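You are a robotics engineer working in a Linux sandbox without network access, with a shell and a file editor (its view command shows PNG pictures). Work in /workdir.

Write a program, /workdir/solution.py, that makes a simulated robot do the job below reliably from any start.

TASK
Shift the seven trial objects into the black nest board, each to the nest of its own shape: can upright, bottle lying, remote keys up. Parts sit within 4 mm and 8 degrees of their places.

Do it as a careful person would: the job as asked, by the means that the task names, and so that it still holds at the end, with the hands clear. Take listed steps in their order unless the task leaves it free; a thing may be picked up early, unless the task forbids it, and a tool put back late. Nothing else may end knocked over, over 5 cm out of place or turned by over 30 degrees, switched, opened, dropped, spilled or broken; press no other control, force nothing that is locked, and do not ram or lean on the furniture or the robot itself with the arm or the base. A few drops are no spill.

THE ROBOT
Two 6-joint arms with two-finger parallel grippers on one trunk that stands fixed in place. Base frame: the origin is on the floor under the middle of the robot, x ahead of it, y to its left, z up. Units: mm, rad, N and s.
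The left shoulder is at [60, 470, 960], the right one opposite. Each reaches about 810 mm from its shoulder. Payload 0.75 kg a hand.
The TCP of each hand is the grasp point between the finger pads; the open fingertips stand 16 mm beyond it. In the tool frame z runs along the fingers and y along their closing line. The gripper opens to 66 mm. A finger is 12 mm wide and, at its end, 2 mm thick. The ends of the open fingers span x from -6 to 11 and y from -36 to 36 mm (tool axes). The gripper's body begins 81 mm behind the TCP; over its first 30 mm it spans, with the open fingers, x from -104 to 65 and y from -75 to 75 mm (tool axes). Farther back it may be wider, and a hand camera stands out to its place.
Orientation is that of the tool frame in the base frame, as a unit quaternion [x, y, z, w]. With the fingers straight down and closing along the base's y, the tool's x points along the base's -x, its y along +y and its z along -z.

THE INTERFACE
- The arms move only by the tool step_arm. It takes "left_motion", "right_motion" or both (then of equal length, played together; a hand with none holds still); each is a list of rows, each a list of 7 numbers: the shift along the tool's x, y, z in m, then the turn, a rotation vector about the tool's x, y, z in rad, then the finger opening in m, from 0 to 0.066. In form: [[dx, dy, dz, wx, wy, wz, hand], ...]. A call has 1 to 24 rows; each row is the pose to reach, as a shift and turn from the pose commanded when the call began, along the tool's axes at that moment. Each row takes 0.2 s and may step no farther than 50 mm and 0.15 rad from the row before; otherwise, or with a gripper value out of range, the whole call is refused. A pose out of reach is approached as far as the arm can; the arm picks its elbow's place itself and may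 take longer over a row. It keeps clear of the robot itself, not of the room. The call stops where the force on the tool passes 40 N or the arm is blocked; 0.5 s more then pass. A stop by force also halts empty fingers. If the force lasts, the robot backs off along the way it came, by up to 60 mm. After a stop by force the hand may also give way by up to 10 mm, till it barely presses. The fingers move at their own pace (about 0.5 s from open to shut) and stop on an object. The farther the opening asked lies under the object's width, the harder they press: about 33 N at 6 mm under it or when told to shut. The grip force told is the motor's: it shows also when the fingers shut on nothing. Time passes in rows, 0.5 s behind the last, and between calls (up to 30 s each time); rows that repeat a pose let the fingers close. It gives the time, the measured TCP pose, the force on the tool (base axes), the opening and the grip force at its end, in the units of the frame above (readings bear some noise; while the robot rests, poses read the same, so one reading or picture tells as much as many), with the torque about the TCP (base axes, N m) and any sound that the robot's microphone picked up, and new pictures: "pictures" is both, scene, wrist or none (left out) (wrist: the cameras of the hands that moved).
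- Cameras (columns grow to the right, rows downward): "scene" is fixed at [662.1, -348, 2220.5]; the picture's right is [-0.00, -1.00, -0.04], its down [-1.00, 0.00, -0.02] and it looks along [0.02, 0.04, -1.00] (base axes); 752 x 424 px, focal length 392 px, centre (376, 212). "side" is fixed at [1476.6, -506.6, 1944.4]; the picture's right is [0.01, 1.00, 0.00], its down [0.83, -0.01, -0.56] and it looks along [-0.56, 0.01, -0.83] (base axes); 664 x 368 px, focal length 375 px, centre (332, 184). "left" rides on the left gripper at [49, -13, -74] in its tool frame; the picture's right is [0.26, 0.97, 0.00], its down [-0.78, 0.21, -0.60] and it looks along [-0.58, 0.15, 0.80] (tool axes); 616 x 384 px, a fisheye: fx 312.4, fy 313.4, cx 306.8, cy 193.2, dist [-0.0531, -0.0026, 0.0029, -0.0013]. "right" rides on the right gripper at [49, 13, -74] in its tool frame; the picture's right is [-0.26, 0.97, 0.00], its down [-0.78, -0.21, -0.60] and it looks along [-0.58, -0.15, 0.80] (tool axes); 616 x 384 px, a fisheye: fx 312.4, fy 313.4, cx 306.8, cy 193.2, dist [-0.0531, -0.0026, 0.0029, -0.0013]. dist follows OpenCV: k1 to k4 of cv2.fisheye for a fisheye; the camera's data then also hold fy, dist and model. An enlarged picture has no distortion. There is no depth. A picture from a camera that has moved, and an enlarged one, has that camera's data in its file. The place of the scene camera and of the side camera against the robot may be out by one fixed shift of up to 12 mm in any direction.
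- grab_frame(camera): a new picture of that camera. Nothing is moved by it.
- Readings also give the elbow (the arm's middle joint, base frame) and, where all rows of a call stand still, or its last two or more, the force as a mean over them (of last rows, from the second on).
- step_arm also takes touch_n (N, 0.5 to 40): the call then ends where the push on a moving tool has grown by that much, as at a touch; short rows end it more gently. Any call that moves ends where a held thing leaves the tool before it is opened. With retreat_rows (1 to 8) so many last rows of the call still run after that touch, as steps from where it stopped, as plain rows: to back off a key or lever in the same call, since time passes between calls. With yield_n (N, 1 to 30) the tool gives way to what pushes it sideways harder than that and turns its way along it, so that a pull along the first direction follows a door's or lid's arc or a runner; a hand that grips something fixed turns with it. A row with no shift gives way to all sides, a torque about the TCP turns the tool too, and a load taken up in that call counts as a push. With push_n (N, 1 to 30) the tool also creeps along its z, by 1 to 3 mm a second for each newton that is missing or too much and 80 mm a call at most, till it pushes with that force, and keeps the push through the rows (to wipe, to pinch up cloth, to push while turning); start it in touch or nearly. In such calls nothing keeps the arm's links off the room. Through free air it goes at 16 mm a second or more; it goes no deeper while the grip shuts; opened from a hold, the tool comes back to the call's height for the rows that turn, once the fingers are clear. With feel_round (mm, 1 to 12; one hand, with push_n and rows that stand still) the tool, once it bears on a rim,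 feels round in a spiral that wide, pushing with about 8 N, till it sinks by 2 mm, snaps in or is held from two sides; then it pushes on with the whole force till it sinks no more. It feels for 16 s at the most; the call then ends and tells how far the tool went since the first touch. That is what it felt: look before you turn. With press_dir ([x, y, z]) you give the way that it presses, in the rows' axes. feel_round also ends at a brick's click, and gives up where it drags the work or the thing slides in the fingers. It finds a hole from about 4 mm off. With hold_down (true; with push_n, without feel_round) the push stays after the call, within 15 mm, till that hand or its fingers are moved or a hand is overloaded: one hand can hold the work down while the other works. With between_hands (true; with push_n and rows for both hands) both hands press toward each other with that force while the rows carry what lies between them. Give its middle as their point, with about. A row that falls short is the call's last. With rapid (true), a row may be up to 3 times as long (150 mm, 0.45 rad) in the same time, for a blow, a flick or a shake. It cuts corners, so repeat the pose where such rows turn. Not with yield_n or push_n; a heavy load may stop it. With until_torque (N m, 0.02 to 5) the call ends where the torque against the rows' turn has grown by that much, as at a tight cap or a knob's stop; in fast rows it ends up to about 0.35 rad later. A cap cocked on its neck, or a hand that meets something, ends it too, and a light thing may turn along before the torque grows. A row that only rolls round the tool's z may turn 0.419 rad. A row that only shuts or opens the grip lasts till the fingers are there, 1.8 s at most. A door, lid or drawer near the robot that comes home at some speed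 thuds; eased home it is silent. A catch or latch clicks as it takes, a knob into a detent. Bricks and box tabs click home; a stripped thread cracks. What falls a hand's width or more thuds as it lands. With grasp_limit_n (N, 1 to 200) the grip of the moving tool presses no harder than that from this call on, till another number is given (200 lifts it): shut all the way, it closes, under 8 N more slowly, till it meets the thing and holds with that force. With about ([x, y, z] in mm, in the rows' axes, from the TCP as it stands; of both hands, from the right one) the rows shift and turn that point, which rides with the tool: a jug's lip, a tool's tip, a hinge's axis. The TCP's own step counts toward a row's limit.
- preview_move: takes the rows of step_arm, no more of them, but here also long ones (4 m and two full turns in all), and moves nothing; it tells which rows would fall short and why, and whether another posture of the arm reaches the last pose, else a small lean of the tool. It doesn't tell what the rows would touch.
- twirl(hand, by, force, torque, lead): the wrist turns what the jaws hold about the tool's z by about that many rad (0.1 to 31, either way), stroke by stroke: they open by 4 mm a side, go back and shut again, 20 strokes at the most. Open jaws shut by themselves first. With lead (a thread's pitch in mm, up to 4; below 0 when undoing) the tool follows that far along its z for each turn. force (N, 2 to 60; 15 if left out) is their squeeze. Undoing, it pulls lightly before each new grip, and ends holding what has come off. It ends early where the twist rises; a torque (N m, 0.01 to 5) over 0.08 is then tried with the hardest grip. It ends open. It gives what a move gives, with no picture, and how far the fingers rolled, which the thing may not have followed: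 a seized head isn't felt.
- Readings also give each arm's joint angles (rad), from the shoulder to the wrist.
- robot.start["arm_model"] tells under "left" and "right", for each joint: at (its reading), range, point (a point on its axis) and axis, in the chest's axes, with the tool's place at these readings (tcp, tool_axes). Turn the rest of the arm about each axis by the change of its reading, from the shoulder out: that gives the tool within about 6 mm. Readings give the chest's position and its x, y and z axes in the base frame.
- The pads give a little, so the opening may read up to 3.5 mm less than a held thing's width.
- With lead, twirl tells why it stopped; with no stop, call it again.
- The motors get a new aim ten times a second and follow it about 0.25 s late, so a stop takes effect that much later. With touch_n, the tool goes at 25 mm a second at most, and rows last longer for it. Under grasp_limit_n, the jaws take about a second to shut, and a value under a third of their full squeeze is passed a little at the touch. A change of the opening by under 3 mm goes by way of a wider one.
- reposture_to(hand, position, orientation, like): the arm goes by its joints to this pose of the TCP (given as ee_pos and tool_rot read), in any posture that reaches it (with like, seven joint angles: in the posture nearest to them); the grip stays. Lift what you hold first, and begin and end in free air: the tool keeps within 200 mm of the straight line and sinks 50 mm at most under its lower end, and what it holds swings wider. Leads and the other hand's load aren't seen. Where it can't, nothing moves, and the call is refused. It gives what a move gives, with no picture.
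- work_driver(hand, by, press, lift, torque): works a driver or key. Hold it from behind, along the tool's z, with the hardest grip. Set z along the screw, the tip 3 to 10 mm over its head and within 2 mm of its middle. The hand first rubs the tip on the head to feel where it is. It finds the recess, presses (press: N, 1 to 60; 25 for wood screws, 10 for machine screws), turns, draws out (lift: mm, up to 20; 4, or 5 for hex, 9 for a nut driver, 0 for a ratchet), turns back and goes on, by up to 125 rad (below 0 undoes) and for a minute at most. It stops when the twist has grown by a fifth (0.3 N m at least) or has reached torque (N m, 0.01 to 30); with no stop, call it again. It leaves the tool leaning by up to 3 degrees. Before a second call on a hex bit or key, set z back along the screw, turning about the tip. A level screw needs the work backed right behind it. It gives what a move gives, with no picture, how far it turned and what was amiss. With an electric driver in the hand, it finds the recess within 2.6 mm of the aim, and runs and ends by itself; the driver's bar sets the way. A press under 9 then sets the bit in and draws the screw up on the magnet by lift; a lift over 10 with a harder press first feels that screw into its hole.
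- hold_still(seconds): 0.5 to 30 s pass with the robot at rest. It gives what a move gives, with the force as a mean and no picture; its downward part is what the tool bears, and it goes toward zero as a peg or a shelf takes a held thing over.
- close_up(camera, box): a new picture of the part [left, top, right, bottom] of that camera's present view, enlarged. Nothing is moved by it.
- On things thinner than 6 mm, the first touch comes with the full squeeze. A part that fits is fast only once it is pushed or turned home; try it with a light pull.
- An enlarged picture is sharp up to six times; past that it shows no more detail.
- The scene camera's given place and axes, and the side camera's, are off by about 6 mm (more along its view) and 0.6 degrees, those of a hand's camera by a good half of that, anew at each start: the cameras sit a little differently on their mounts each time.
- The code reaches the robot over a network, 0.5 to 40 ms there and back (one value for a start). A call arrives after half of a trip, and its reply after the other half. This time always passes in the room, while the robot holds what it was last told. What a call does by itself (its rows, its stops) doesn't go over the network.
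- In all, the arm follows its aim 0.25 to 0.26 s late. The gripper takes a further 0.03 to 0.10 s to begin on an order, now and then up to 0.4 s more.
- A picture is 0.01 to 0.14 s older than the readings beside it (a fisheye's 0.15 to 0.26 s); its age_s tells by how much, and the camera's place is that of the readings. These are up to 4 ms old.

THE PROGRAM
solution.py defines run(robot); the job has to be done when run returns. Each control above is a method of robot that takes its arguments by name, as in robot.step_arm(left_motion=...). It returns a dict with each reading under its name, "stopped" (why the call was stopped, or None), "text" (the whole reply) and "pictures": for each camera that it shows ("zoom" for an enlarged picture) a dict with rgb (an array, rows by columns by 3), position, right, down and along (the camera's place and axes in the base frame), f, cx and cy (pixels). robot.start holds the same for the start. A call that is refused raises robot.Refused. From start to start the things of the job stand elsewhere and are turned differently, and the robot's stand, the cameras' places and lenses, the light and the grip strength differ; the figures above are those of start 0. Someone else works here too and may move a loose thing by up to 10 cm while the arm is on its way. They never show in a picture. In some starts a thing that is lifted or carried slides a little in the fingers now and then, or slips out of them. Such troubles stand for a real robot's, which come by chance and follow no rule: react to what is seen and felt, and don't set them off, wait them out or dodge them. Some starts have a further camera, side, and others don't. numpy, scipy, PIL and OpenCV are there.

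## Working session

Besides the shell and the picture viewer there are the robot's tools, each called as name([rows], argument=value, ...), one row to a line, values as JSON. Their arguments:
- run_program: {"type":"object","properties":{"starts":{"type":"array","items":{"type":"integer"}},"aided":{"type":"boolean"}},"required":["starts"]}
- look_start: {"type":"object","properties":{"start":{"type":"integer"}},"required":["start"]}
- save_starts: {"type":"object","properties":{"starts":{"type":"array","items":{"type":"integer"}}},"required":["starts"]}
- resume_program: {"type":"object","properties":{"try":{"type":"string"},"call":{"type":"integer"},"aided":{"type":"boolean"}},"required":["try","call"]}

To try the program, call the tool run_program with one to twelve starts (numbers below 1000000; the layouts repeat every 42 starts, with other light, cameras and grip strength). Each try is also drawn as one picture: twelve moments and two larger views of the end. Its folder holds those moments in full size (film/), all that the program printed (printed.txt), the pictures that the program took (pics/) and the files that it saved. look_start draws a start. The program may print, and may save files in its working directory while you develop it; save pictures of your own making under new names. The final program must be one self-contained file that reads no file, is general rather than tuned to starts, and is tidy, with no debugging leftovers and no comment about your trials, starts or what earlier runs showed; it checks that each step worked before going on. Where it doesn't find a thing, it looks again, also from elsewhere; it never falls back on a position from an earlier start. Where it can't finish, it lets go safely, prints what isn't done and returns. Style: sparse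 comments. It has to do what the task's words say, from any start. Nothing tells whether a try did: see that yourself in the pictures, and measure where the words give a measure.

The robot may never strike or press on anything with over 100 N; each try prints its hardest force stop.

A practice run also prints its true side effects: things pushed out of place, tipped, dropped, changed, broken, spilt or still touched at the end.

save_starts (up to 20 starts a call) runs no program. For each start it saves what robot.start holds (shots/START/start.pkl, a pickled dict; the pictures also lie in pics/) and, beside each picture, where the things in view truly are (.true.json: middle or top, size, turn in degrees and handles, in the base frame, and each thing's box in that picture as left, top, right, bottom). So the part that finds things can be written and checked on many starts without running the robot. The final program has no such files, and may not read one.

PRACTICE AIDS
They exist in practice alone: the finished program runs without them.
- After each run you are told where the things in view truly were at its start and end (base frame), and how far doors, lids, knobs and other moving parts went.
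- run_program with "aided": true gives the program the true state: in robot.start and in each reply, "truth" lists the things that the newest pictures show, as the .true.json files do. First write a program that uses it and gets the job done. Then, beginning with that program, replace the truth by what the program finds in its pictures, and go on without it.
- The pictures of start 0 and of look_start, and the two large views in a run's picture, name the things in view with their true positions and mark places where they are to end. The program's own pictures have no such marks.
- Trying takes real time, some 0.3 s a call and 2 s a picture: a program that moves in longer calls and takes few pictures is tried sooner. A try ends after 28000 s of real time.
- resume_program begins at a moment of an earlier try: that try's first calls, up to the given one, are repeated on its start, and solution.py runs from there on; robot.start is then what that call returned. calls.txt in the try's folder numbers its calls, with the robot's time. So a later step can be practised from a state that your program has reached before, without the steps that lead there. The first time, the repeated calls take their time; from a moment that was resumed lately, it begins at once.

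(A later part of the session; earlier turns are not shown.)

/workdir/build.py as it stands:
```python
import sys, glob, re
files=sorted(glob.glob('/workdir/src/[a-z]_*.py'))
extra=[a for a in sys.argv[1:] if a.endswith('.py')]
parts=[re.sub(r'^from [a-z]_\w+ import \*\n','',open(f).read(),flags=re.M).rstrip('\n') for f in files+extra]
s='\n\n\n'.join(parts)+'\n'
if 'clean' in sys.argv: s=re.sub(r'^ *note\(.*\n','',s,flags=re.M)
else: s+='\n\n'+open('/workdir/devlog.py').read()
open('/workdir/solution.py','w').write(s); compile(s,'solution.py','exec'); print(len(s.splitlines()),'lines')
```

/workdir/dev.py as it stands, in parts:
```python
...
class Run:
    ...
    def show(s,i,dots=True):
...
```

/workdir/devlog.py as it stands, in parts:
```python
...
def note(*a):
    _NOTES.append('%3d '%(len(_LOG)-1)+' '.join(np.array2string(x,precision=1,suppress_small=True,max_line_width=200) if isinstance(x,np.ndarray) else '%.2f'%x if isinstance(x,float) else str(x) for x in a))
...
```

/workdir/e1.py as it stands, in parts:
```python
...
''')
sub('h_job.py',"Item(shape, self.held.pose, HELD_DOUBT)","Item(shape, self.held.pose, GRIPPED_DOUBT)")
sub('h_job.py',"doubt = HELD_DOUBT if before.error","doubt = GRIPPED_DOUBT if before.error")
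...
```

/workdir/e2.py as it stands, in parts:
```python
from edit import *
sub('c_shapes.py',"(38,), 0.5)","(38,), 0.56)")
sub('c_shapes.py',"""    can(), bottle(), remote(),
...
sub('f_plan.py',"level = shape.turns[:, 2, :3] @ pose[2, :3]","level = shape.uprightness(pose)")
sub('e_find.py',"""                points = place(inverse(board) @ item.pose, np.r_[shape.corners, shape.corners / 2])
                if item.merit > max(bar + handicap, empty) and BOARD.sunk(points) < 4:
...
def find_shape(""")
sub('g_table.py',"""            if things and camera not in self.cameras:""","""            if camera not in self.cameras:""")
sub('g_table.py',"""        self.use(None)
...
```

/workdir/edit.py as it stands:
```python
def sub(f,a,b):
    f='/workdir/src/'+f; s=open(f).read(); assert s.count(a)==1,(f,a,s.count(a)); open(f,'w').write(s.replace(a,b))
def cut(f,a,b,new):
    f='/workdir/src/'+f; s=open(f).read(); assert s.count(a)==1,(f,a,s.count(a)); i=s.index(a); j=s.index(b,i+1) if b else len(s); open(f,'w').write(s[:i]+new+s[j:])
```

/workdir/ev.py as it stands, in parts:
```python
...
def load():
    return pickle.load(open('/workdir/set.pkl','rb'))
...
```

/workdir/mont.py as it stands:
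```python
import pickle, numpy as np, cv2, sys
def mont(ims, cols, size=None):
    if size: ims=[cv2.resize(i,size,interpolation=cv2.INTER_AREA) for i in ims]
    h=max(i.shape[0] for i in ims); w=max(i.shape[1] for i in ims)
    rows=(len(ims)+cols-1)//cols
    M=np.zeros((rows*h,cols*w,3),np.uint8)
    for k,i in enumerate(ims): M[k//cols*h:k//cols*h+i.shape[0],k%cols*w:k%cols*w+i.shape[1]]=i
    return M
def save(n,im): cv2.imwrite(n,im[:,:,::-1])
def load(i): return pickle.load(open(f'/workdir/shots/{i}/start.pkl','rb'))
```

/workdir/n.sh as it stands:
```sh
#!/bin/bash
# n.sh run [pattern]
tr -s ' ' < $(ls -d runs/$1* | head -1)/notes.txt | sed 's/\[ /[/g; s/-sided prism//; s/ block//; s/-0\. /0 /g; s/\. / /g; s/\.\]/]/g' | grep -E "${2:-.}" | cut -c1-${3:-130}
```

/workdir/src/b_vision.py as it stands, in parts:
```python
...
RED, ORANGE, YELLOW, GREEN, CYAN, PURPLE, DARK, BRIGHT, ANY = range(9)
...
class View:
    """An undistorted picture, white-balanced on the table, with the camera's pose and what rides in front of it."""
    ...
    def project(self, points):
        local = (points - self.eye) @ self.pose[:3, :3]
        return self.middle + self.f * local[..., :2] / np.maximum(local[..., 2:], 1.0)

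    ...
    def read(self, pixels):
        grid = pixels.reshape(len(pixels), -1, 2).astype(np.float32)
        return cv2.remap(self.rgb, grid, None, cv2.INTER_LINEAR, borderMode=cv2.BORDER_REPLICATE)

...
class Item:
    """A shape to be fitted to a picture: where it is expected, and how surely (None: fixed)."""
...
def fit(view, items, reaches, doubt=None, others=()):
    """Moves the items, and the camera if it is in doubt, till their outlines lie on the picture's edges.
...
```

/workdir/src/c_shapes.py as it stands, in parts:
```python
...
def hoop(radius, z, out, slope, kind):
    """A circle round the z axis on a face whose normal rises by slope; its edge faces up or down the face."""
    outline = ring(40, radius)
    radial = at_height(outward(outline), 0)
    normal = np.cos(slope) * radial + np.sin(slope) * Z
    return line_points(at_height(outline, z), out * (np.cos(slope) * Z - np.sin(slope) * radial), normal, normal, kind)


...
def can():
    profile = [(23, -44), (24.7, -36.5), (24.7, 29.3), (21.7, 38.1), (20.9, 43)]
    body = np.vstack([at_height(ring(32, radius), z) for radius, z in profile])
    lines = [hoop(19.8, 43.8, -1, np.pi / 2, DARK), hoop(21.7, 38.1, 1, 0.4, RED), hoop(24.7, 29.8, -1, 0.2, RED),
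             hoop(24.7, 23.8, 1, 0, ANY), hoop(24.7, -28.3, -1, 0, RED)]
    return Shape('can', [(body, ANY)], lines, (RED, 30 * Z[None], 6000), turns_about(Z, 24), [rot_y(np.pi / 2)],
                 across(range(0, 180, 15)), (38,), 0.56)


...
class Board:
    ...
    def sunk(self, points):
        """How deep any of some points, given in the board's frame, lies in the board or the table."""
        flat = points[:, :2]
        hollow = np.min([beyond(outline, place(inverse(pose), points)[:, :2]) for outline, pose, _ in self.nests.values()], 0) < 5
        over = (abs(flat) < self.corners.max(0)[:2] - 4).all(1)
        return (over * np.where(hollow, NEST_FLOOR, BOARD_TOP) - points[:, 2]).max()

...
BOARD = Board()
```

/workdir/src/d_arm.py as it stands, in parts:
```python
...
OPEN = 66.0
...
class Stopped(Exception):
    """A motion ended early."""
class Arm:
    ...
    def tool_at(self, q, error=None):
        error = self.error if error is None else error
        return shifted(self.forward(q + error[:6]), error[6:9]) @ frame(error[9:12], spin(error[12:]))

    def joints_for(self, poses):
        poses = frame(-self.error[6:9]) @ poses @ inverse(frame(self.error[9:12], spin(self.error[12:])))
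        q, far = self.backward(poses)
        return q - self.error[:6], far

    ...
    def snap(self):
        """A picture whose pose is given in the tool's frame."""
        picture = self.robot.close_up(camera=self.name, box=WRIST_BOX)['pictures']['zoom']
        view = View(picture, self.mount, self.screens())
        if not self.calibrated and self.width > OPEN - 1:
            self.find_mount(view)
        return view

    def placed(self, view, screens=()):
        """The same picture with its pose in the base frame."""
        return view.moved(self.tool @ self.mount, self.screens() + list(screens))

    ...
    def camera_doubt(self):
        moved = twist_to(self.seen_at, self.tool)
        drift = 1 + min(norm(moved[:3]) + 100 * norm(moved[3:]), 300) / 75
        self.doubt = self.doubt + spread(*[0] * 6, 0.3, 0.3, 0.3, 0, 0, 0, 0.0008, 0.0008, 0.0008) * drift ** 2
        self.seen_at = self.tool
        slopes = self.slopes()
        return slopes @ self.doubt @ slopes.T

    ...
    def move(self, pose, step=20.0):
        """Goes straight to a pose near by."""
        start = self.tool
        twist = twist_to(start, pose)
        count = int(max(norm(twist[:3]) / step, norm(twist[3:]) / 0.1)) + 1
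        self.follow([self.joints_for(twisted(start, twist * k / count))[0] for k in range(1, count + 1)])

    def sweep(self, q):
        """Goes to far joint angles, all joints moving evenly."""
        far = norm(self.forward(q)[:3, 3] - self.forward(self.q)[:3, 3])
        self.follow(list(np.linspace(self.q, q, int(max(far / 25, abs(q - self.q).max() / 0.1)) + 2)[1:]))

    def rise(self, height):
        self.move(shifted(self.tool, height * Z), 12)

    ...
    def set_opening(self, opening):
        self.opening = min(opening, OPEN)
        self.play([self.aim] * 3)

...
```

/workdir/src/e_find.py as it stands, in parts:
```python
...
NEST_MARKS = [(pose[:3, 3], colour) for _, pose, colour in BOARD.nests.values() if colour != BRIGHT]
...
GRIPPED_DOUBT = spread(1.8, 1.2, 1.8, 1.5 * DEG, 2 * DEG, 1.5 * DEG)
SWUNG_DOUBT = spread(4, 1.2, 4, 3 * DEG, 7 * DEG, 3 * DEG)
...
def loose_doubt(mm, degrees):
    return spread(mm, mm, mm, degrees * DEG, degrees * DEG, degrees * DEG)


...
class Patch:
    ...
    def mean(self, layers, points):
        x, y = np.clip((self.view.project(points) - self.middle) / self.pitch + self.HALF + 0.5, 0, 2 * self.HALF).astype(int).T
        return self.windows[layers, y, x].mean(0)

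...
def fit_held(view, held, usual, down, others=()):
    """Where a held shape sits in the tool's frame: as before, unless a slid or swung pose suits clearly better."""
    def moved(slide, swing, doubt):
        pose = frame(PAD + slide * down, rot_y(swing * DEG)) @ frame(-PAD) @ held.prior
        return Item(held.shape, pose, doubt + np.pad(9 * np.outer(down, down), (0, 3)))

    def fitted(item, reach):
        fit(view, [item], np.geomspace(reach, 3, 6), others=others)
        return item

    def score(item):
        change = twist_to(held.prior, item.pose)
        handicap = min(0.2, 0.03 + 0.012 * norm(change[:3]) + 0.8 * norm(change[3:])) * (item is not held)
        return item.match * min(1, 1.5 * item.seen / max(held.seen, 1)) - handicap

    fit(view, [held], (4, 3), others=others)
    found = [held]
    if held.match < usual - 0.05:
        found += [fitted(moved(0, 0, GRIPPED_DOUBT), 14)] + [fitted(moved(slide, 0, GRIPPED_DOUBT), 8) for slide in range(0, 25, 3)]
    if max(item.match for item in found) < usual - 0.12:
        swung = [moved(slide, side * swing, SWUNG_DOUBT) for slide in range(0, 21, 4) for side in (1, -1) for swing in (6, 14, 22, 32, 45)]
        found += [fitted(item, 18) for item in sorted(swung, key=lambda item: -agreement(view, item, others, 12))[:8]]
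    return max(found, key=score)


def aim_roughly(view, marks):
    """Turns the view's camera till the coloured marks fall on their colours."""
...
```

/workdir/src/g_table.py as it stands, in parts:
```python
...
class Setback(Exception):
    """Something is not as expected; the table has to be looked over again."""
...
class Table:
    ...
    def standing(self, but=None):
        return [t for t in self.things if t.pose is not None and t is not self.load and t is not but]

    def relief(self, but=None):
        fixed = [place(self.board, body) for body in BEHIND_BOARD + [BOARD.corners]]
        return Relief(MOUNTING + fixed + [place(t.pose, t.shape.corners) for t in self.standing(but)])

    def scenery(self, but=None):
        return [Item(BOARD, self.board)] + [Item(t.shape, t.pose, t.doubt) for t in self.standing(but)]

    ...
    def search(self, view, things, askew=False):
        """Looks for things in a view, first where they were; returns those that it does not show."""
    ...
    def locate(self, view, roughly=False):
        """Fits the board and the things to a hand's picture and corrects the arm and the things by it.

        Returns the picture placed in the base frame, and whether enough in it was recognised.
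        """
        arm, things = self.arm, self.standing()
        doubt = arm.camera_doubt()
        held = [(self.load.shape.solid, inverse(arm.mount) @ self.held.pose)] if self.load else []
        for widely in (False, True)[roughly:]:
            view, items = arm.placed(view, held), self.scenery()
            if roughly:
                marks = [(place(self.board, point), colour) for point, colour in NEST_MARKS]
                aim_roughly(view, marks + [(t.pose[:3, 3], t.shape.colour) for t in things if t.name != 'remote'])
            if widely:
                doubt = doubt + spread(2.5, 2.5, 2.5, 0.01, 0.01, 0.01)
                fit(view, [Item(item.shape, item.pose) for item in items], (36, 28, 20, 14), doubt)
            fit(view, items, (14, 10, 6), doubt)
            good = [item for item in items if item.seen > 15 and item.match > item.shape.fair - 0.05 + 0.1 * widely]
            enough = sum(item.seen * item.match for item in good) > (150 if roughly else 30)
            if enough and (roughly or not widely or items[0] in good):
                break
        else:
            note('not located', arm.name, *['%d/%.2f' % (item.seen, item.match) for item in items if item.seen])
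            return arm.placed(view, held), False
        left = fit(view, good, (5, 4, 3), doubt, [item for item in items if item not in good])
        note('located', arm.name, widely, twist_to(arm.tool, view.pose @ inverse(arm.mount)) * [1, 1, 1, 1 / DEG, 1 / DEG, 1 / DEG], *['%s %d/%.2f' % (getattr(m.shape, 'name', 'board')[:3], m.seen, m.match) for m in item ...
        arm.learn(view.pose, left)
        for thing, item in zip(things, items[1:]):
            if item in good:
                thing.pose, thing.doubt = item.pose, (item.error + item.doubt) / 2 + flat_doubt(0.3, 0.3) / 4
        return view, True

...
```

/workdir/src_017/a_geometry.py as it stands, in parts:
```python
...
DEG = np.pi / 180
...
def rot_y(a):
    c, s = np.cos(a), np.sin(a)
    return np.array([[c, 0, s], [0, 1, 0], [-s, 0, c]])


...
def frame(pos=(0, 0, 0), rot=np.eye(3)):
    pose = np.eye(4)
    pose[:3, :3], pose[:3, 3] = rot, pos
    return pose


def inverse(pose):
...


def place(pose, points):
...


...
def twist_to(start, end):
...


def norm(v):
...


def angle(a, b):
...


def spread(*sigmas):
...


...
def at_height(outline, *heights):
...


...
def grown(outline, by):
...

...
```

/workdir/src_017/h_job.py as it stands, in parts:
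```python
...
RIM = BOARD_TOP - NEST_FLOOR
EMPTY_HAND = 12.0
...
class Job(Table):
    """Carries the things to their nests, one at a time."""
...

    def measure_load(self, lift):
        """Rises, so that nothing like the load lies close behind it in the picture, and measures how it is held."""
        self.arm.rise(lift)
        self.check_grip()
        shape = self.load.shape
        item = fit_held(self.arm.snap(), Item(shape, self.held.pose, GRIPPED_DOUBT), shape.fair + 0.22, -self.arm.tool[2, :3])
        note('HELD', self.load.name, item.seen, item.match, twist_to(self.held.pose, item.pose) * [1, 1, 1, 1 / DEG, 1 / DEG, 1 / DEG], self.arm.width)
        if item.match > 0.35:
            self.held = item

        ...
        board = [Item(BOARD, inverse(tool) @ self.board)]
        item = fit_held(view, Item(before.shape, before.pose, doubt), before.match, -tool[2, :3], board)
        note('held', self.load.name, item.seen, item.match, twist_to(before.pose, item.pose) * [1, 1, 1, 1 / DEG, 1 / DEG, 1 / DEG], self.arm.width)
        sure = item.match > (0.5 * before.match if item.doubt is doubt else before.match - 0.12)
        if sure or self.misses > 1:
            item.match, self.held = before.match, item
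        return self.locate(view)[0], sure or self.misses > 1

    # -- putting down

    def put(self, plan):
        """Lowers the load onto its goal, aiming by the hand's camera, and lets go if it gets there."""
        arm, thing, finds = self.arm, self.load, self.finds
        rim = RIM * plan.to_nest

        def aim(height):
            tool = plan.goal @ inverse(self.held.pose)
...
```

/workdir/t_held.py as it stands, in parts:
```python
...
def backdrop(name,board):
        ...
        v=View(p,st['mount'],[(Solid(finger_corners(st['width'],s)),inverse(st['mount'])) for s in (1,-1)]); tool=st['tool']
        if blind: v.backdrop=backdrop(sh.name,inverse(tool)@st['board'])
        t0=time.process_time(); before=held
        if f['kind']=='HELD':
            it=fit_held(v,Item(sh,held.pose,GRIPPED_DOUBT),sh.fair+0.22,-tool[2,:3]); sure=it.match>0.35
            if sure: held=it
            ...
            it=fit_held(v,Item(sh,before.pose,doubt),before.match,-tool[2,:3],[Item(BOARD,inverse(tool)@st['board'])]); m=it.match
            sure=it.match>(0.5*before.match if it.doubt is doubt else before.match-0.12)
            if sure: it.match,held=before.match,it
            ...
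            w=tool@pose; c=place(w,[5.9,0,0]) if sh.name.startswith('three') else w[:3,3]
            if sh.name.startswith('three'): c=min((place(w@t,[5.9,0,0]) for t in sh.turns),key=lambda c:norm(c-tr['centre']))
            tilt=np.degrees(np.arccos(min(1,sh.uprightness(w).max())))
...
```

View /workdir/v/a.png

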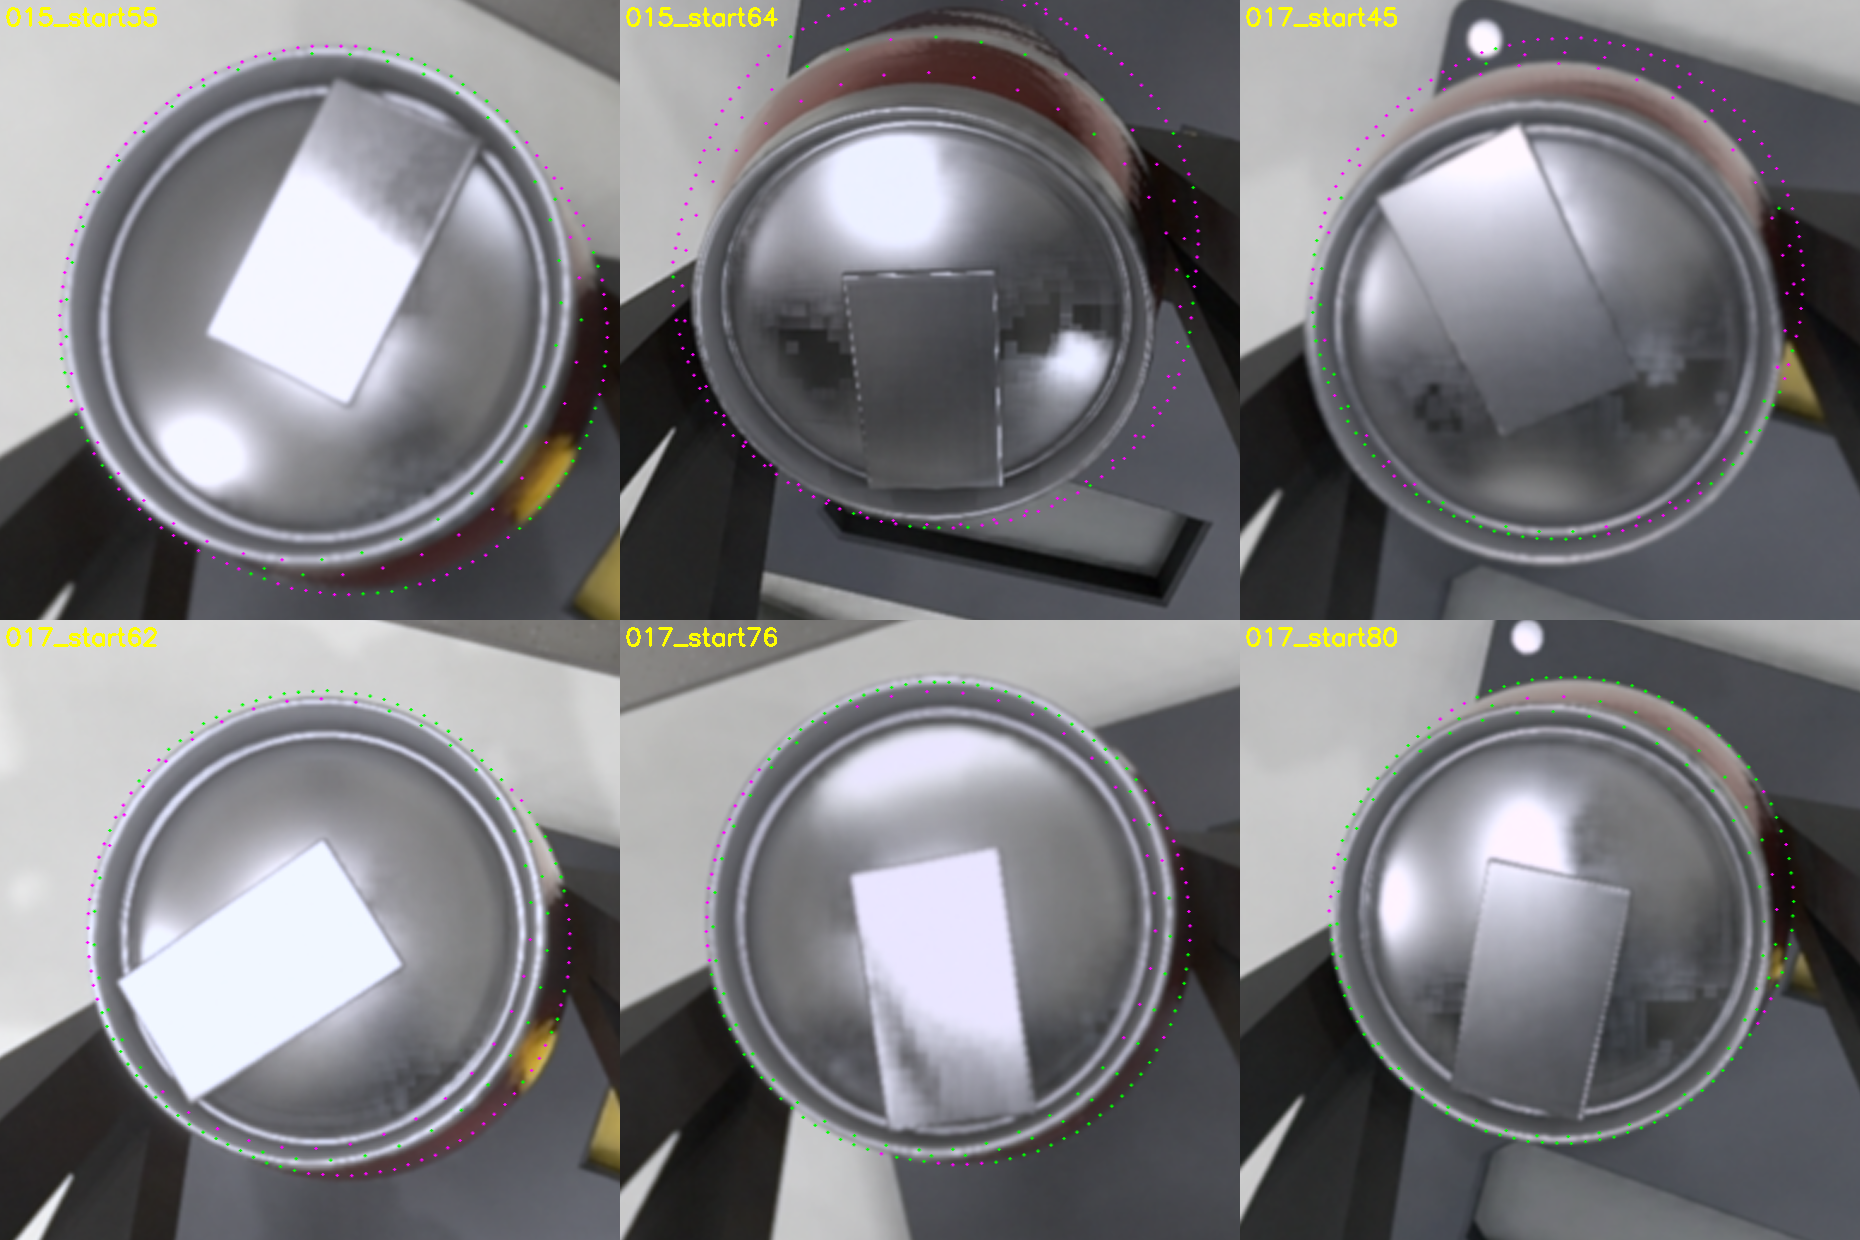

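```bash
cd /workdir; ./n.sh 015_start64 . 150 | awk '$1>=5 && $1<=32'; cat > can_ring.py <<'E'
from dev import *
H=pickle.load(open('held.pkl','rb')); res=pickle.load(open('/tmp/held_res.pkl','rb'))
S=[]
for h in H:
    if h['name']=='can':
        R=[r for r in res if r[0]==h['run'] and r[3]=='held']; m=np.median([r[9] for r in R],0)*[1,1,0]
        for f in h['frames'][1:3]:
            st=f['st']; pose=st['tool']@f['old']; e=pose[:3,3]-m-f['truth']['centre']
            if norm(e)<2 and f['truth']['tilt']<2:
                p=dict(f['pic'],rgb=cv2.imdecode(f['pic']['rgb'],1)); v=View(p,st['tool']@st['mount']); S.append((v,pose)); 
                d=v.eye-place(pose,[0,0,43]); print(h['run'],f['i'],round(np.degrees(angle(d,Z))),end=' | ')
rs=np.arange(14,23,0.2); a=np.arange(60)*2*np.pi/60
print()
for z in np.arange(39,46,0.5):
    prof=[]
    for v,pose in S:
        P=np.stack([rs[:,None]*np.cos(a),rs[:,None]*np.sin(a),z+0*rs[:,None]*a],-1)
        prof.append(np.log(v.read(v.project(place(pose,P))).mean(-1)+0.08).mean(1))
    prof=np.mean(prof,0); d=np.diff(prof)
    k=rs[1:]<19.2
    print(z,'inner rise %.1f %.3f fall %.1f %.3f'%(rs[1:][k][d[k].argmax()]-.1,d[k].max(),rs[1:][k][d[k].argmin()]-.1,d[k].min()),' outer rise %.1f %.3f fall %.1f %.3f'%(rs[1:][~k][d[~k].argmax()]-.1,d[~k].max(),rs[1:][~k][d[~k].argmin()]-.1,d[~k].min()))
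E
python3 can_ring.py
```

```text
 7 mount right 118 0.93 [2.6 0.8 -1.2 -0.2 -0.1 0.3]
 7 located right True [-10.3 14.6 -0.3 3 1.4 0 ] boa 473/0.97 can 43/0.95 rem 70/0.86 cub 40/1.00 thr 40/0.95 six 53/0.91 ova 55/0.96
 11 located right False [6 -0.7 1.5 -0.7 -0.1 0.1] boa 141/0.99 can 144/0.89 bot 166/0.87 rem 31/1.00 cub 17/1.00 thr 100/0.88 six 64/1.00
 11 sits can [-8 382.8 -6 ] 0.01
 13 located right False [-0.4 0 -0.4 0 0 -0.1] boa 134/0.87 can 152/0.92 bot 149/0.89 thr 87/0.92 six 70/0.96
 13 sits can [-8.1 383 -6.1] 0.09
 15 grasp [1.3 -0.7 -2.4 0 0 0.1]
 16 width 48.90 49.29
 18 HELD can 171 0.81 [0.2 0 -1.1 -0.3 0 -0.3] 48.90
 23 held can 172 0.74 [0 -0.2 0.1 0.3 -0.3 0.2] 48.90
 23 located right False [0.3 -0.4 -4.7 0.1 0.2 -0.3] boa 185/0.57
 24 aim 17.00 [0 -0.1 -0.5 -0.1 0.1 0.1]
 25 held can 172 0.78 [0 -0.1 0.1 0.1 -0.1 0 ] 48.90
 25 located right False [-0.4 -0.5 -0.2 0.1 -0.2 0 ] boa 195/0.56
 26 aim 13.00 [-0.2 -0.1 0.9 0.1 -0.4 0 ]
 27 down 5 [-0.1 1.2 0.1 0.1 -0.3 0.1]
 28 down 0.50 [0.7 -0.4 -0.9 0 0 -0.2]
 29 held can 160 0.78 [0 -0.1 0 0 -0.1 0.1] 48.90
 29 located right False [-0.8 -0.2 -0.7 0.1 -0.3 0 ] boa 232/0.57
 29 bottom [0 -0.6 -1.2 0.1 -0.5 -0.3] 0.00
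 29 sits can [0 -0.6 0 ] 0.51
 32 located right False [-0.1 1.1 2.6 0.2 0.8 0 ] boa 222/0.67 can 139/0.73
 32 sits can [0.8 -0.2 -2 ] 0.43
014_start2 20 59 | 014_start2 22 60 | 014_start36 20 44 | 014_start36 22 44 | 014_start5 23 23 | 015_start46 20 44 | 015_start46 22 41 | 015_start49 23 11 | 015_start62 25 13 | 017_start43 26 16 | 017_start62 29 16 | 017_start62 31 16 | 017_start71 21 42 | 017_start71 23 42 | 017_start80 24 14 | 017_start80 26 15 | 
39.0 inner rise 18.7 0.022 fall 17.5 -0.021  outer rise 22.5 0.006 fall 21.3 -0.030
39.5 inner rise 18.7 0.040 fall 17.3 -0.025  outer rise 22.7 -0.002 fall 19.9 -0.030
40.0 inner rise 18.5 0.066 fall 17.5 -0.031  outer rise 20.3 0.010 fall 19.5 -0.059
40.5 inner rise 18.5 0.090 fall 19.1 -0.078  outer rise 20.3 0.029 fall 19.3 -0.096
41.0 inner rise 18.3 0.085 fall 19.1 -0.119  outer rise 20.1 0.049 fall 19.3 -0.091
41.5 inner rise 18.3 0.071 fall 19.1 -0.103  outer rise 19.9 0.055 fall 19.3 -0.052
42.0 inner rise 18.1 0.065 fall 18.9 -0.102  outer rise 19.9 0.060 fall 21.9 -0.037
42.5 inner rise 17.9 0.053 fall 18.9 -0.085  outer rise 19.9 0.070 fall 21.1 -0.044
43.0 inner rise 17.9 0.038 fall 18.9 -0.052  outer rise 19.9 0.096 fall 20.9 -0.064
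43.5 inner rise 17.5 0.025 fall 18.9 -0.033  outer rise 19.9 0.116 fall 20.7 -0.095
44.0 inner rise 17.1 0.016 fall 18.7 -0.017  outer rise 19.9 0.108 fall 20.7 -0.127
44.5 inner rise 19.1 0.021 fall 16.1 -0.013  outer rise 19.7 0.092 fall 20.5 -0.112
45.0 inner rise 18.3 0.020 fall 17.3 -0.012  outer rise 19.7 0.073 fall 20.5 -0.094
45.5 inner rise 17.9 0.023 fall 18.9 -0.014  outer rise 19.5 0.062 fall 20.3 -0.090
```

```bash
cd /workdir; python3 - <<'E'
import re,glob,numpy as np
M=[]
for d in sorted(glob.glob('runs/01[457]*')):
    for line in open(d+'/notes.txt'):
        m=re.search(r'^ *(\d+) located (\w+) (\w+) (\[.*\]) boa (\d+)/([\d.]+)',line)
        if m: M.append((float(m[6]),int(m[5]),d[5:],int(m[1]),m[2],m[3],re.sub(' +',' ',m[4])))
print(len(M),np.percentile([m[0] for m in M],[1,2,5,10,25,50]))
for m in M:
    if m[0]<0.8 and m[1]>40: print(*m)
E
```

```text
1096 [0.739  0.779  0.8375 0.86   0.93   0.98  ]
0.77 44 014_start5 141 left False [ 0. -0.7 0.5 -0.1 -0. 0.1]
0.67 86 015_start49 102 left False [-0.3 -0.2 -0.1 0. 0. 0. ]
0.77 141 015_start55 233 right False [ 0.5 -0.6 0.4 -0. 0.1 -0.1]
0.76 233 015_start62 88 left False [ 0.5 -0.2 0.1 0. -0.1 0. ]
0.72 401 015_start62 91 left False [-1. -0.2 -0.1 -0. -0. -0.1]
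0.57 185 015_start64 23 right False [ 0.3 -0.4 -4.7 0.1 0.2 -0.3]
0.56 195 015_start64 25 right False [-0.4 -0.5 -0.2 0.1 -0.2 -0. ]
0.57 232 015_start64 29 right False [-0.8 -0.2 -0.7 0.1 -0.3 -0. ]
0.67 222 015_start64 32 right False [-0.1 1.1 2.6 0.2 0.8 0. ]
0.79 73 015_start64 180 left False [-0.5 -0.9 2.3 -0.1 0. -0.1]
0.78 281 015_start64 276 right True [-13. 19.3 0.3 3.3 -0.1 -0.7]
0.78 402 015_start64 315 right False [-1.7 1. -0.3 0.4 0.1 0. ]
0.78 406 015_start64 326 right False [-1. 1.4 1.1 0.3 0. -0. ]
0.79 253 015_start64 338 right True [-13.2 18.4 -0.1 3.5 -0.3 -0.7]
0.75 508 015_start64 389 right False [-1.1 1.3 0.3 0. 0.2 0.1]
0.79 296 017_start45 77 right False [-0.1 -0.6 -0.7 -0.1 0.1 -0. ]
0.75 260 017_start45 81 right False [ 0.6 0.1 0.4 -0.1 0.1 0. ]
0.74 152 017_start62 345 right False [-0.4 0.2 0.2 -0. -0. 0. ]
0.71 150 017_start62 349 right False [ 0. -0.5 -1.2 -0.1 0.2 0.1]
0.76 342 017_start71 46 right False [ 0.9 0.3 0.9 -0.4 -0.1 0. ]
0.76 320 017_start71 48 right False [-0.2 -0.6 -0.5 -0. 0. -0.1]
0.71 300 017_start71 52 right False [-0.7 0.2 -0.5 0. 0.1 0. ]
0.78 92 017_start71 251 right False [ 1.1 -1. 0.3 -0. -0.1 -0.1]
0.76 243 017_start74 28 right False [-0.5 0.5 1. 0.1 0.1 0.1]
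0.7 92 017_start74 305 right False [-0. -0.7 -0.2 0. 0. -0.1]
0.79 187 017_start76 263 right False [ 0.7 0.2 2.3 0.1 -0.2 -0.2]
0.71 114 017_start80 103 left False [-0.4 -0. -0.3 -0. -0. -0. ]
```

```bash
cd /workdir; python3 - <<'E'
from dev import *
ims=[Run(r).show(i) for r,i in (('015_start64',23),('015_start64',32),('017_start71',48),('017_start45',81),('015_start62',91),('017_start62',345))]
save('v/a.png',mont(ims,3))
E
```

```text
(no output)
```

View /workdir/v/a.png

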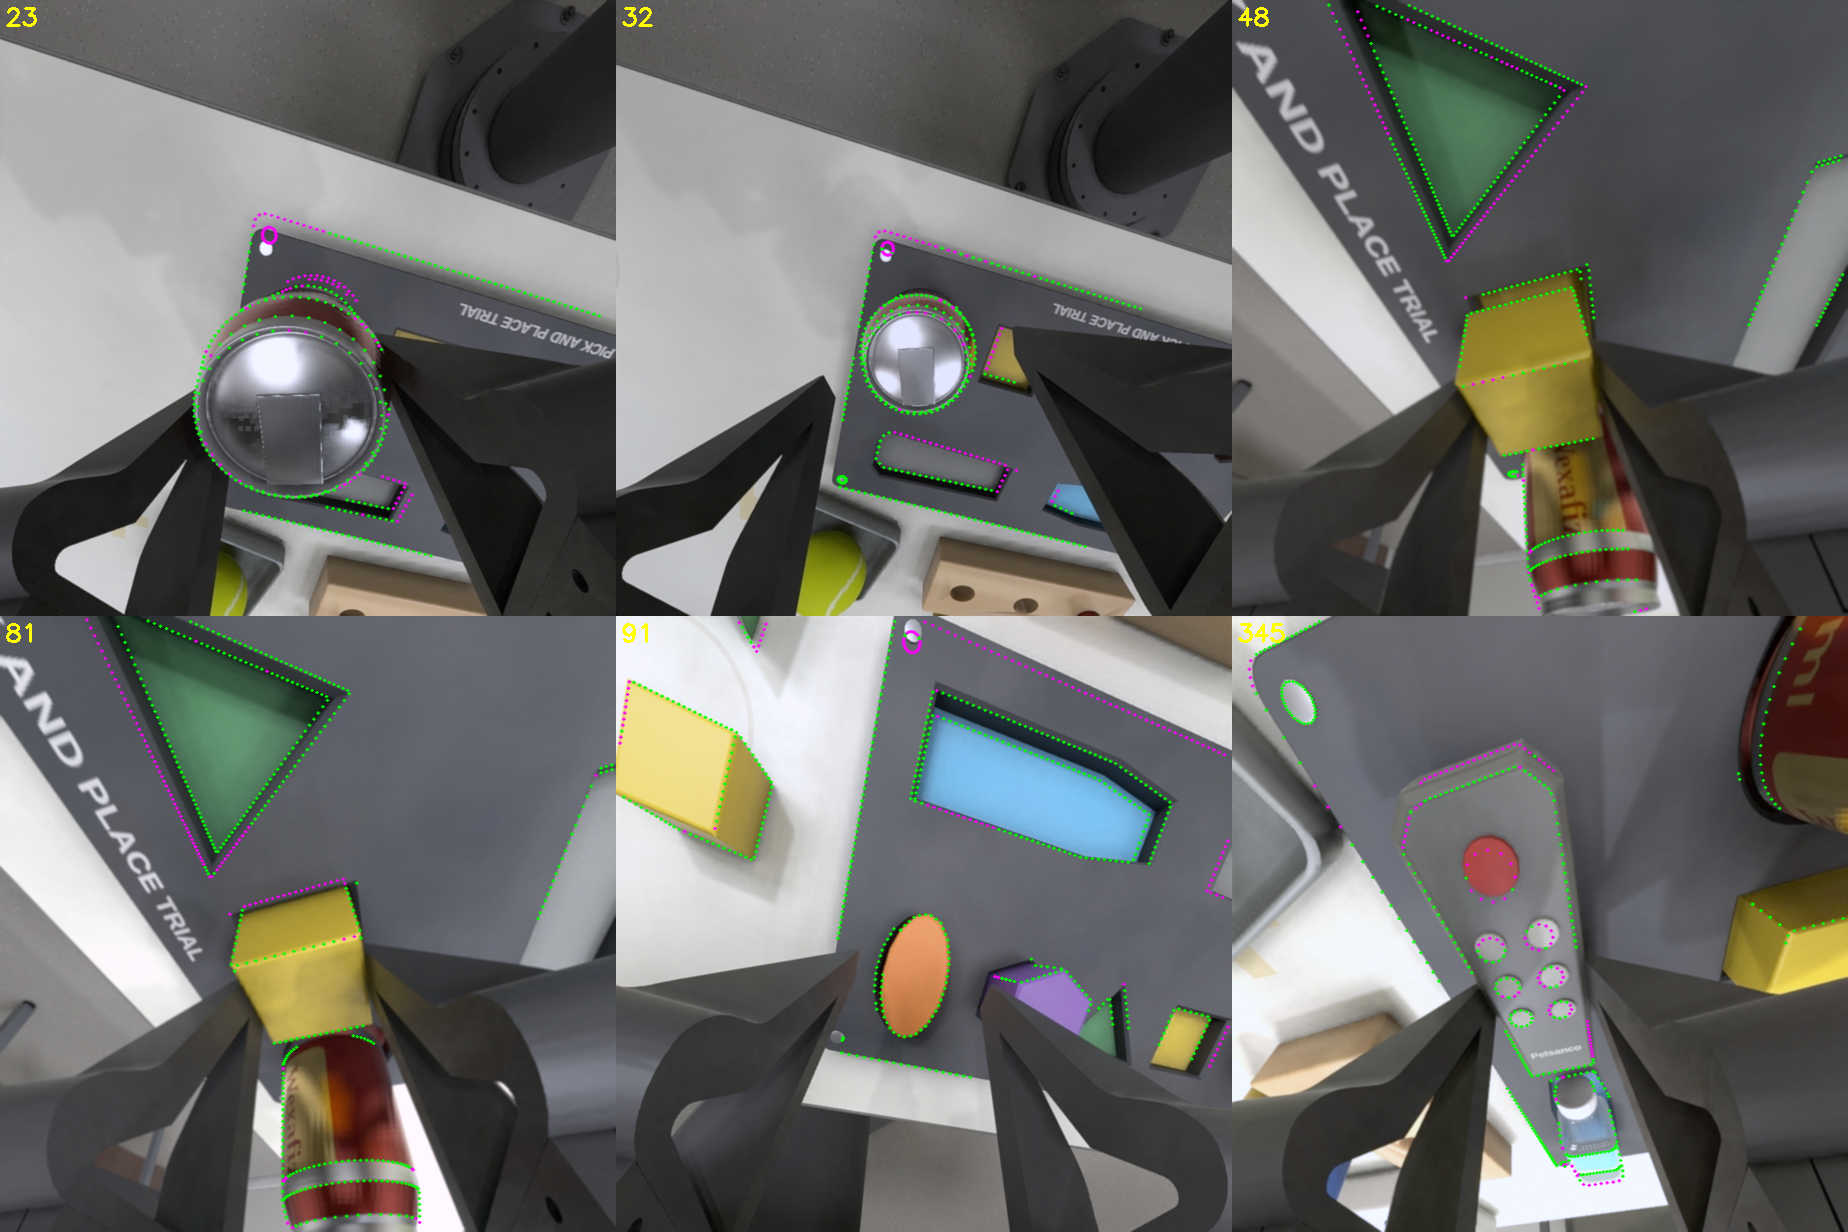

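```bash
cd /workdir; python3 - <<'E'
from edit import *
sub('c_shapes.py','''    lines = [hoop(19.8, 43.8, -1, np.pi / 2, DARK), hoop(21.7, 38.1, 1, 0.4, RED), hoop(24.7, 29.8, -1, 0.2, RED),
             hoop(24.7, 23.8, 1, 0, ANY), hoop(24.7, -28.3, -1, 0, RED)]''','''    lines = [hoop(19.8, 43.8, -1, np.pi / 2, DARK), hoop(18.35, 40.8, -1, 2.5, DARK), hoop(21.7, 38.1, 1, 0.4, RED),
             hoop(24.7, 29.8, -1, 0.2, RED), hoop(24.7, 23.8, 1, 0, ANY), hoop(24.7, -28.3, -1, 0, RED)]''')
cut('g_table.py','        arm, things = self.arm, self.standing()\n        doubt = arm.camera_doubt()','        note(\'located\'','''        arm, things = self.arm, self.standing()
        doubt = arm.camera_doubt()
        view = arm.placed(view, [(self.load.shape.solid, inverse(arm.mount) @ self.held.pose)] if self.load else [])
        best, most = None, 150 if roughly else 30
        for widely in (False, True)[roughly:]:
            trial, items = view.moved(view.pose, view.screens), self.scenery()
            if roughly:
                marks = [(place(self.board, point), colour) for point, colour in NEST_MARKS]
                aim_roughly(trial, marks + [(t.pose[:3, 3], t.shape.colour) for t in things if t.name != 'remote'])
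            if widely:
                doubt = doubt + spread(2.5, 2.5, 2.5, 0.01, 0.01, 0.01)
                fit(trial, [Item(item.shape, item.pose) for item in items], (36, 28, 20, 14), doubt)
            fit(trial, items, (14, 10, 6), doubt)
            good = [item for item in items if item.seen > 15 and item.match > item.shape.fair - 0.05 + 0.1 * widely]
            support = sum(item.seen * item.match for item in good)
            if support > most and (roughly or not widely or items[0] in good):
                best, most = (trial, items, good, doubt), 1.08 * support
                if items[0].match > 0.88 or items[0].seen < 40:
                    break
        if best is None:
            note('not located', arm.name, *['%d/%.2f' % (item.seen, item.match) for item in items if item.seen])
            return view, False
        view, items, good, doubt = best
        left = fit(view, good, (5, 4, 3), doubt, [item for item in items if item not in good])
''')
sub('g_table.py',"note('located', arm.name, widely,","note('located', arm.name, view is trial and widely,")
cut('h_job.py','    def measure_load','    # -- putting down','''    def load_view(self):
        """A picture in the tool's frame; the load's nest, of the same colour, is no backdrop to measure against."""
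        if self.arm.width < EMPTY_HAND:
            raise Setback('the %s has slipped out' % self.load.name)
        view = self.arm.snap()
        outline, pose, _ = BOARD.nests[self.load.name]
        nest = place(inverse(self.arm.tool) @ self.board @ pose, at_height(grown(outline, 3), 0, RIM))
        view.backdrop = nest if ((nest - view.eye) @ view.pose[:3, 2]).min() > 8 else None
        return view

    def measure_load(self, lift):
        """Rises from the table or the board and measures how the load is held."""
        self.arm.rise(lift)
        shape = self.load.shape
        usual = 0.82 if shape.name == 'can' else 0.93
        item = fit_held(self.load_view(), Item(shape, self.held.pose, GRIPPED_DOUBT), usual, -self.arm.tool[2, :3])
        note('HELD', self.load.name, item.seen, item.match, twist_to(self.held.pose, item.pose) * [1, 1, 1, 1 / DEG, 1 / DEG, 1 / DEG], self.arm.width)
        if item.match > 0.35:
            self.held = item

    def watch_load(self):
        """Takes a picture for the arm's and the load's pose; returns it, and whether it shows the load well."""
        view, before, tool = self.load_view(), self.held, self.arm.tool
        doubt = GRIPPED_DOUBT if before.error is None else before.error + loose_doubt(0.15, 0.2)
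        board = [Item(BOARD, inverse(tool) @ self.board)]
        item = fit_held(view, Item(before.shape, before.pose, doubt), before.match, -tool[2, :3], board)
        note('held', self.load.name, item.seen, item.match, twist_to(before.pose, item.pose) * [1, 1, 1, 1 / DEG, 1 / DEG, 1 / DEG], self.arm.width)
        still = norm(twist_to(before.pose, item.pose)[:3]) < 2
        sure = item.match > (0.6 * before.match if still else before.match - 0.15) or self.misses > 1
        if sure:
            item.match, self.held = before.match, item
        return self.locate(view)[0], sure

''')
s=open('t_held.py').read()
s=s.replace("sh.fair+0.22","0.82 if sh.name=='can' else 0.93").replace("sure=it.match>(0.5*before.match if it.doubt is doubt else before.match-0.12)","sure=it.match>(0.6*before.match if norm(twist_to(before.pose,it.pose)[:3])<2 else before.match-0.15)")
s=s.replace("        if blind: v.backdrop=backdrop(sh.name,inverse(tool)@st['board'])","        b=backdrop(sh.name,inverse(tool)@st['board']); v.backdrop=b if blind and ((b-v.eye)@v.pose[:3,2]).min()>8 else None")
s=s.replace("key=lambda c:norm(c-tr['centre']))","key=lambda c:norm(c-tr['centre']-OFF[h['run']]))")
s=s.replace("for h in H:\n    sh=","OFF={}\nfor run in set(h['run'] for h in H): OFF[run]=np.median([(f['st']['tool']@f['old'])[:3,3]-f['truth']['centre'] for h in H if h['run']==run and h['name'][0]!='t' for f in h['frames'][1:]],0)\nfor h in H:\n    sh=")
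open('t_held.py','w').write(s)
E
python3 t_held.py
```

```text
cpu 118.10342513100008
014_start36 three- 123 held 48 1.0 1.0 True [-0.7  1.2 -4.2] [-0.7  1.8 -4.2] -0.4 0.9
014_start36 three- 125 held 22 1.0 1.0 True [-0.8  0.9 -4. ] [-0.8  1.8 -4.2] -0.9 -1.9
014_start36 three- 129 held 20 1.0 1.0 True [-0.8  0.4 -4. ] [-0.9  1.2 -4.1] -1.1 -3.4
014_start5 six-si 56 held 50 0.78 0.72 False [ 0.4 -0.1  4.1] [ 0.4 -0.   4.1] -1.6 -1.7
015_start42 oval b 266 held 54 0.87 1.0 True [ 1.8 -0.9  0.3] [ 1.5 -0.2  0.4] -3.1 -8.4
015_start49 cube 269 held 71 0.99 0.99 True [5.2 0.4 5.2] [5.2 0.4 5.2] -0.8 -0.8
015_start49 cube 271 held 71 1.0 1.0 True [5.7 1.2 4.9] [5.7 1.2 4.9] -0.7 -0.7
015_start55 can 23 held 199 0.48 0.65 True [ 0.   1.3 -4.5] [-1.1  0.5 -5.4] 0.4 -0.6
015_start55 can 25 held 202 0.53 0.64 True [ 0.4  0.6 -5.2] [-0.5 -0.2 -6. ] 0.1 -0.7
015_start55 can 29 held 188 0.52 0.66 True [ 0.1  1.4 -4.7] [ 1.2  1.8 -5.2] -0.1 3.1
015_start62 bottle 136 held 144 0.92 0.91 True [-2.5  0.1 -1.8] [-2.5  0.1 -1.8] -0.6 -0.7
015_start62 bottle 138 held 144 0.97 0.97 True [-2.8 -0.1 -1.4] [-2.8 -0.1 -1.4] -0.8 -0.4
015_start62 cube 322 held 41 1.0 0.95 True [ 3.  -1.2  0.8] [ 3.  -1.2  0.8] -2.6 -2.4
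015_start62 cube 326 held 37 1.0 1.0 True [ 3.1 -1.1  1.2] [ 3.1 -1.   1.2] -2.3 -2.7
015_start64 can 23 held 189 0.86 0.74 True [ 5.5 -0.  -5. ] [ 4.6  0.  -5. ] 2.0 0.3
015_start64 can 25 held 189 0.86 0.78 True [ 5.2 -0.3 -5.8] [ 4.3 -0.4 -5.8] 0.7 -0.8
015_start64 can 29 held 186 0.83 0.78 True [ 4.6 -1.2 -6.2] [ 3.7 -1.3 -6.3] 0.9 -0.5
015_start64 can 353 held 213 0.81 0.72 True [-2.4  2.3 -0.1] [-2.4  2.3 -0.3] 0.4 0.3
017_start71 oval b 197 held 39 0.97 0.96 True [ 0.3  0.5 -0.2] [ 0.3  0.6 -0.2] -5.3 -5.2
017_start71 oval b 199 held 35 1.0 1.0 True [ 1.   0.9 -0.1] [ 0.9  0.9 -0. ] -5.8 -5.4
017_start71 oval b 203 held 30 1.0 1.0 True [ 0.9  1.1 -0.8] [ 0.9  1.3 -0.7] -5.5 -5.8
017_start74 can 47 held 210 0.6 0.48 True [-6.  -2.9 -0.5] [-6.  -3.  18.9] 6.6 -2.7
cube 63 new [1.34 0.53 1.09] 0.82 old [1.34 0.56 1.13] 1.03
three- 65 new [0.76 0.54 1.13] 0.69 old [0.78 0.64 1.23] 0.85
six-si 61 new [0.48 0.74 0.87] 0.6 old [0.6  0.7  0.81] 1.23
oval b 61 new [0.87 0.54 0.7 ] 1.38 old [0.8  0.45 0.57] 1.85
remote 96 new [0.96 0.65 0.69] 0.52 old [1.07 1.2  1.57] 1.78
bottle 84 new [0.88 0.61 0.58] 0.69 old [0.9  0.83 1.47] 0.83
can 59 new [1.68 0.81 1.75] 1.15 old [2.46 1.43 4.82] 1.87
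```

```bash
cd /workdir; python3 - <<'E'
from edit import *
sub('e_find.py','''        found += [fitted(moved(0, 0, GRIPPED_DOUBT), 14)] + [fitted(moved(slide, 0, GRIPPED_DOUBT), 8) for slide in range(0, 25, 3)]
''','''        for first, reach in ((-4, 8), (-6, 18)):
            found += [fitted(moved(slide, 0, GRIPPED_DOUBT), reach) for slide in range(first, 25, 4)]
''')
sub('e_find.py','''        swung = [moved(slide, side * swing, SWUNG_DOUBT) for slide in range(0, 21, 4) for side in (1, -1) for swing in (6, 14, 22, 32, 45)]
''','''        swung = [moved(slide, side * swing, SWUNG_DOUBT)
                 for slide in range(0, 21, 4) for side in (1, -1) for swing in (5, 13, 22, 32, 45)]
''')
E
python3 t_held.py
```

```text
cpu 162.1559412019999
014_start36 three- 123 held 48 1.0 1.0 True [-0.7  1.2 -4.2] [-0.7  1.8 -4.2] -0.4 0.9
014_start36 three- 125 held 22 1.0 1.0 True [-0.8  0.9 -4. ] [-0.8  1.8 -4.2] -0.9 -1.9
014_start36 three- 129 held 20 1.0 1.0 True [-0.8  0.4 -4. ] [-0.9  1.2 -4.1] -1.1 -3.4
014_start5 six-si 56 held 49 0.78 0.72 False [ 0.4 -0.1  4.1] [ 0.4 -0.   4.1] -1.6 -1.7
015_start42 oval b 266 held 54 0.87 1.0 True [ 1.8 -0.9  0.3] [ 1.5 -0.2  0.4] -3.1 -8.4
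015_start49 cube 269 held 71 0.99 0.99 True [5.2 0.3 5.3] [5.2 0.4 5.2] -0.8 -0.8
015_start49 cube 271 held 71 1.0 1.0 True [5.7 1.2 4.9] [5.7 1.2 4.9] -0.7 -0.7
015_start62 bottle 136 held 144 0.92 0.91 True [-2.5  0.1 -1.8] [-2.5  0.1 -1.8] -0.6 -0.7
015_start62 bottle 138 held 144 0.97 0.97 True [-2.8 -0.1 -1.4] [-2.8 -0.1 -1.4] -0.8 -0.4
015_start62 cube 322 held 41 1.0 0.95 True [ 3.  -1.3  0.7] [ 3.  -1.2  0.8] -2.7 -2.4
015_start62 cube 326 held 37 1.0 1.0 True [ 3.1 -1.1  1.1] [ 3.1 -1.   1.2] -2.3 -2.7
015_start64 can 23 held 189 0.86 0.74 True [ 5.5  0.  -5. ] [ 4.6  0.  -5. ] 2.0 0.3
015_start64 can 25 held 189 0.86 0.78 True [ 5.2 -0.3 -5.8] [ 4.3 -0.4 -5.8] 0.7 -0.8
015_start64 can 29 held 186 0.82 0.78 True [ 4.6 -1.2 -6.2] [ 3.7 -1.3 -6.3] 0.9 -0.5
015_start64 can 353 held 213 0.81 0.72 True [-2.4  2.3 -0.1] [-2.4  2.3 -0.3] 0.4 0.3
017_start43 bottle 107 held 100 0.7 0.51 True [-0.3 -0.4  0.6] [1.  1.6 6.5] 3.1 -1.8
017_start71 oval b 197 held 39 0.97 0.96 True [ 0.3  0.5 -0.2] [ 0.3  0.6 -0.2] -5.3 -5.2
017_start71 oval b 199 held 35 1.0 1.0 True [ 1.   0.9 -0.1] [ 0.9  0.9 -0. ] -5.8 -5.4
017_start71 oval b 203 held 30 1.0 1.0 True [ 0.9  1.1 -0.8] [ 0.9  1.3 -0.7] -5.5 -5.8
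017_start74 can 47 held 210 0.57 0.48 False [-6.  -3.  18.9] [-6.  -3.  18.9] -2.6 -2.7
cube 63 new [1.33 0.54 1.08] 0.8 old [1.34 0.56 1.13] 1.03
three- 65 new [0.81 0.59 1.13] 0.71 old [0.78 0.64 1.23] 0.85
six-si 61 new [0.5  0.75 0.88] 0.58 old [0.6  0.7  0.81] 1.23
oval b 61 new [0.86 0.53 0.66] 1.38 old [0.8  0.45 0.57] 1.85
remote 96 new [0.96 0.65 0.7 ] 0.53 old [1.07 1.2  1.57] 1.78
bottle 84 new [0.88 0.61 0.58] 0.69 old [0.9  0.83 1.47] 0.83
can 59 new [1.66 0.81 2.83] 0.85 old [2.46 1.43 4.82] 1.87
```

```bash
cd /workdir; cat > x_drop.py <<'E'
_DROPPED=set(); _old_travel=Job.travel
def _travel(job,pose):
    arm=job.arm
    if job.load and job.load.name not in _DROPPED:
        _DROPPED.add(job.load.name)
        rng=np.random.default_rng(int(abs(arm.q).sum()*1e4)); f=rng.uniform(0.25,0.95); sweep=arm.sweep
        def bad(q):
            del arm.sweep
            mid=arm.q+f*(q-arm.q); pose=arm.tool_at(mid)
            sweep(mid)
            a=rng.uniform(0,1)
            if a<0.7:
                arm.rise(25)
                for s in rng.permutation([1,-1]):
                    tilted=arm.tool@frame(rot=rot_y(s*rng.uniform(25,50)*DEG)); j,far=arm.joints_for(tilted)
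                    if far<590 and 0.3<j[4]<2.05 and j[1]<1.13 and job.sunk(job.relief(),tilted[None])<0: arm.move(tilted); break
            note('SABOTAGE',job.load.name,place(inverse(job.board),(arm.tool@job.held.pose)[:3,3]))
            arm.set_opening(OPEN); arm.rise(30); arm.set_opening(0)
            raise Stopped('dropped on purpose')
        arm.sweep=bad
    _old_travel(job,pose)
Job.travel=_travel
E
python3 build.py x_drop.py
```

```text
1703 lines
```

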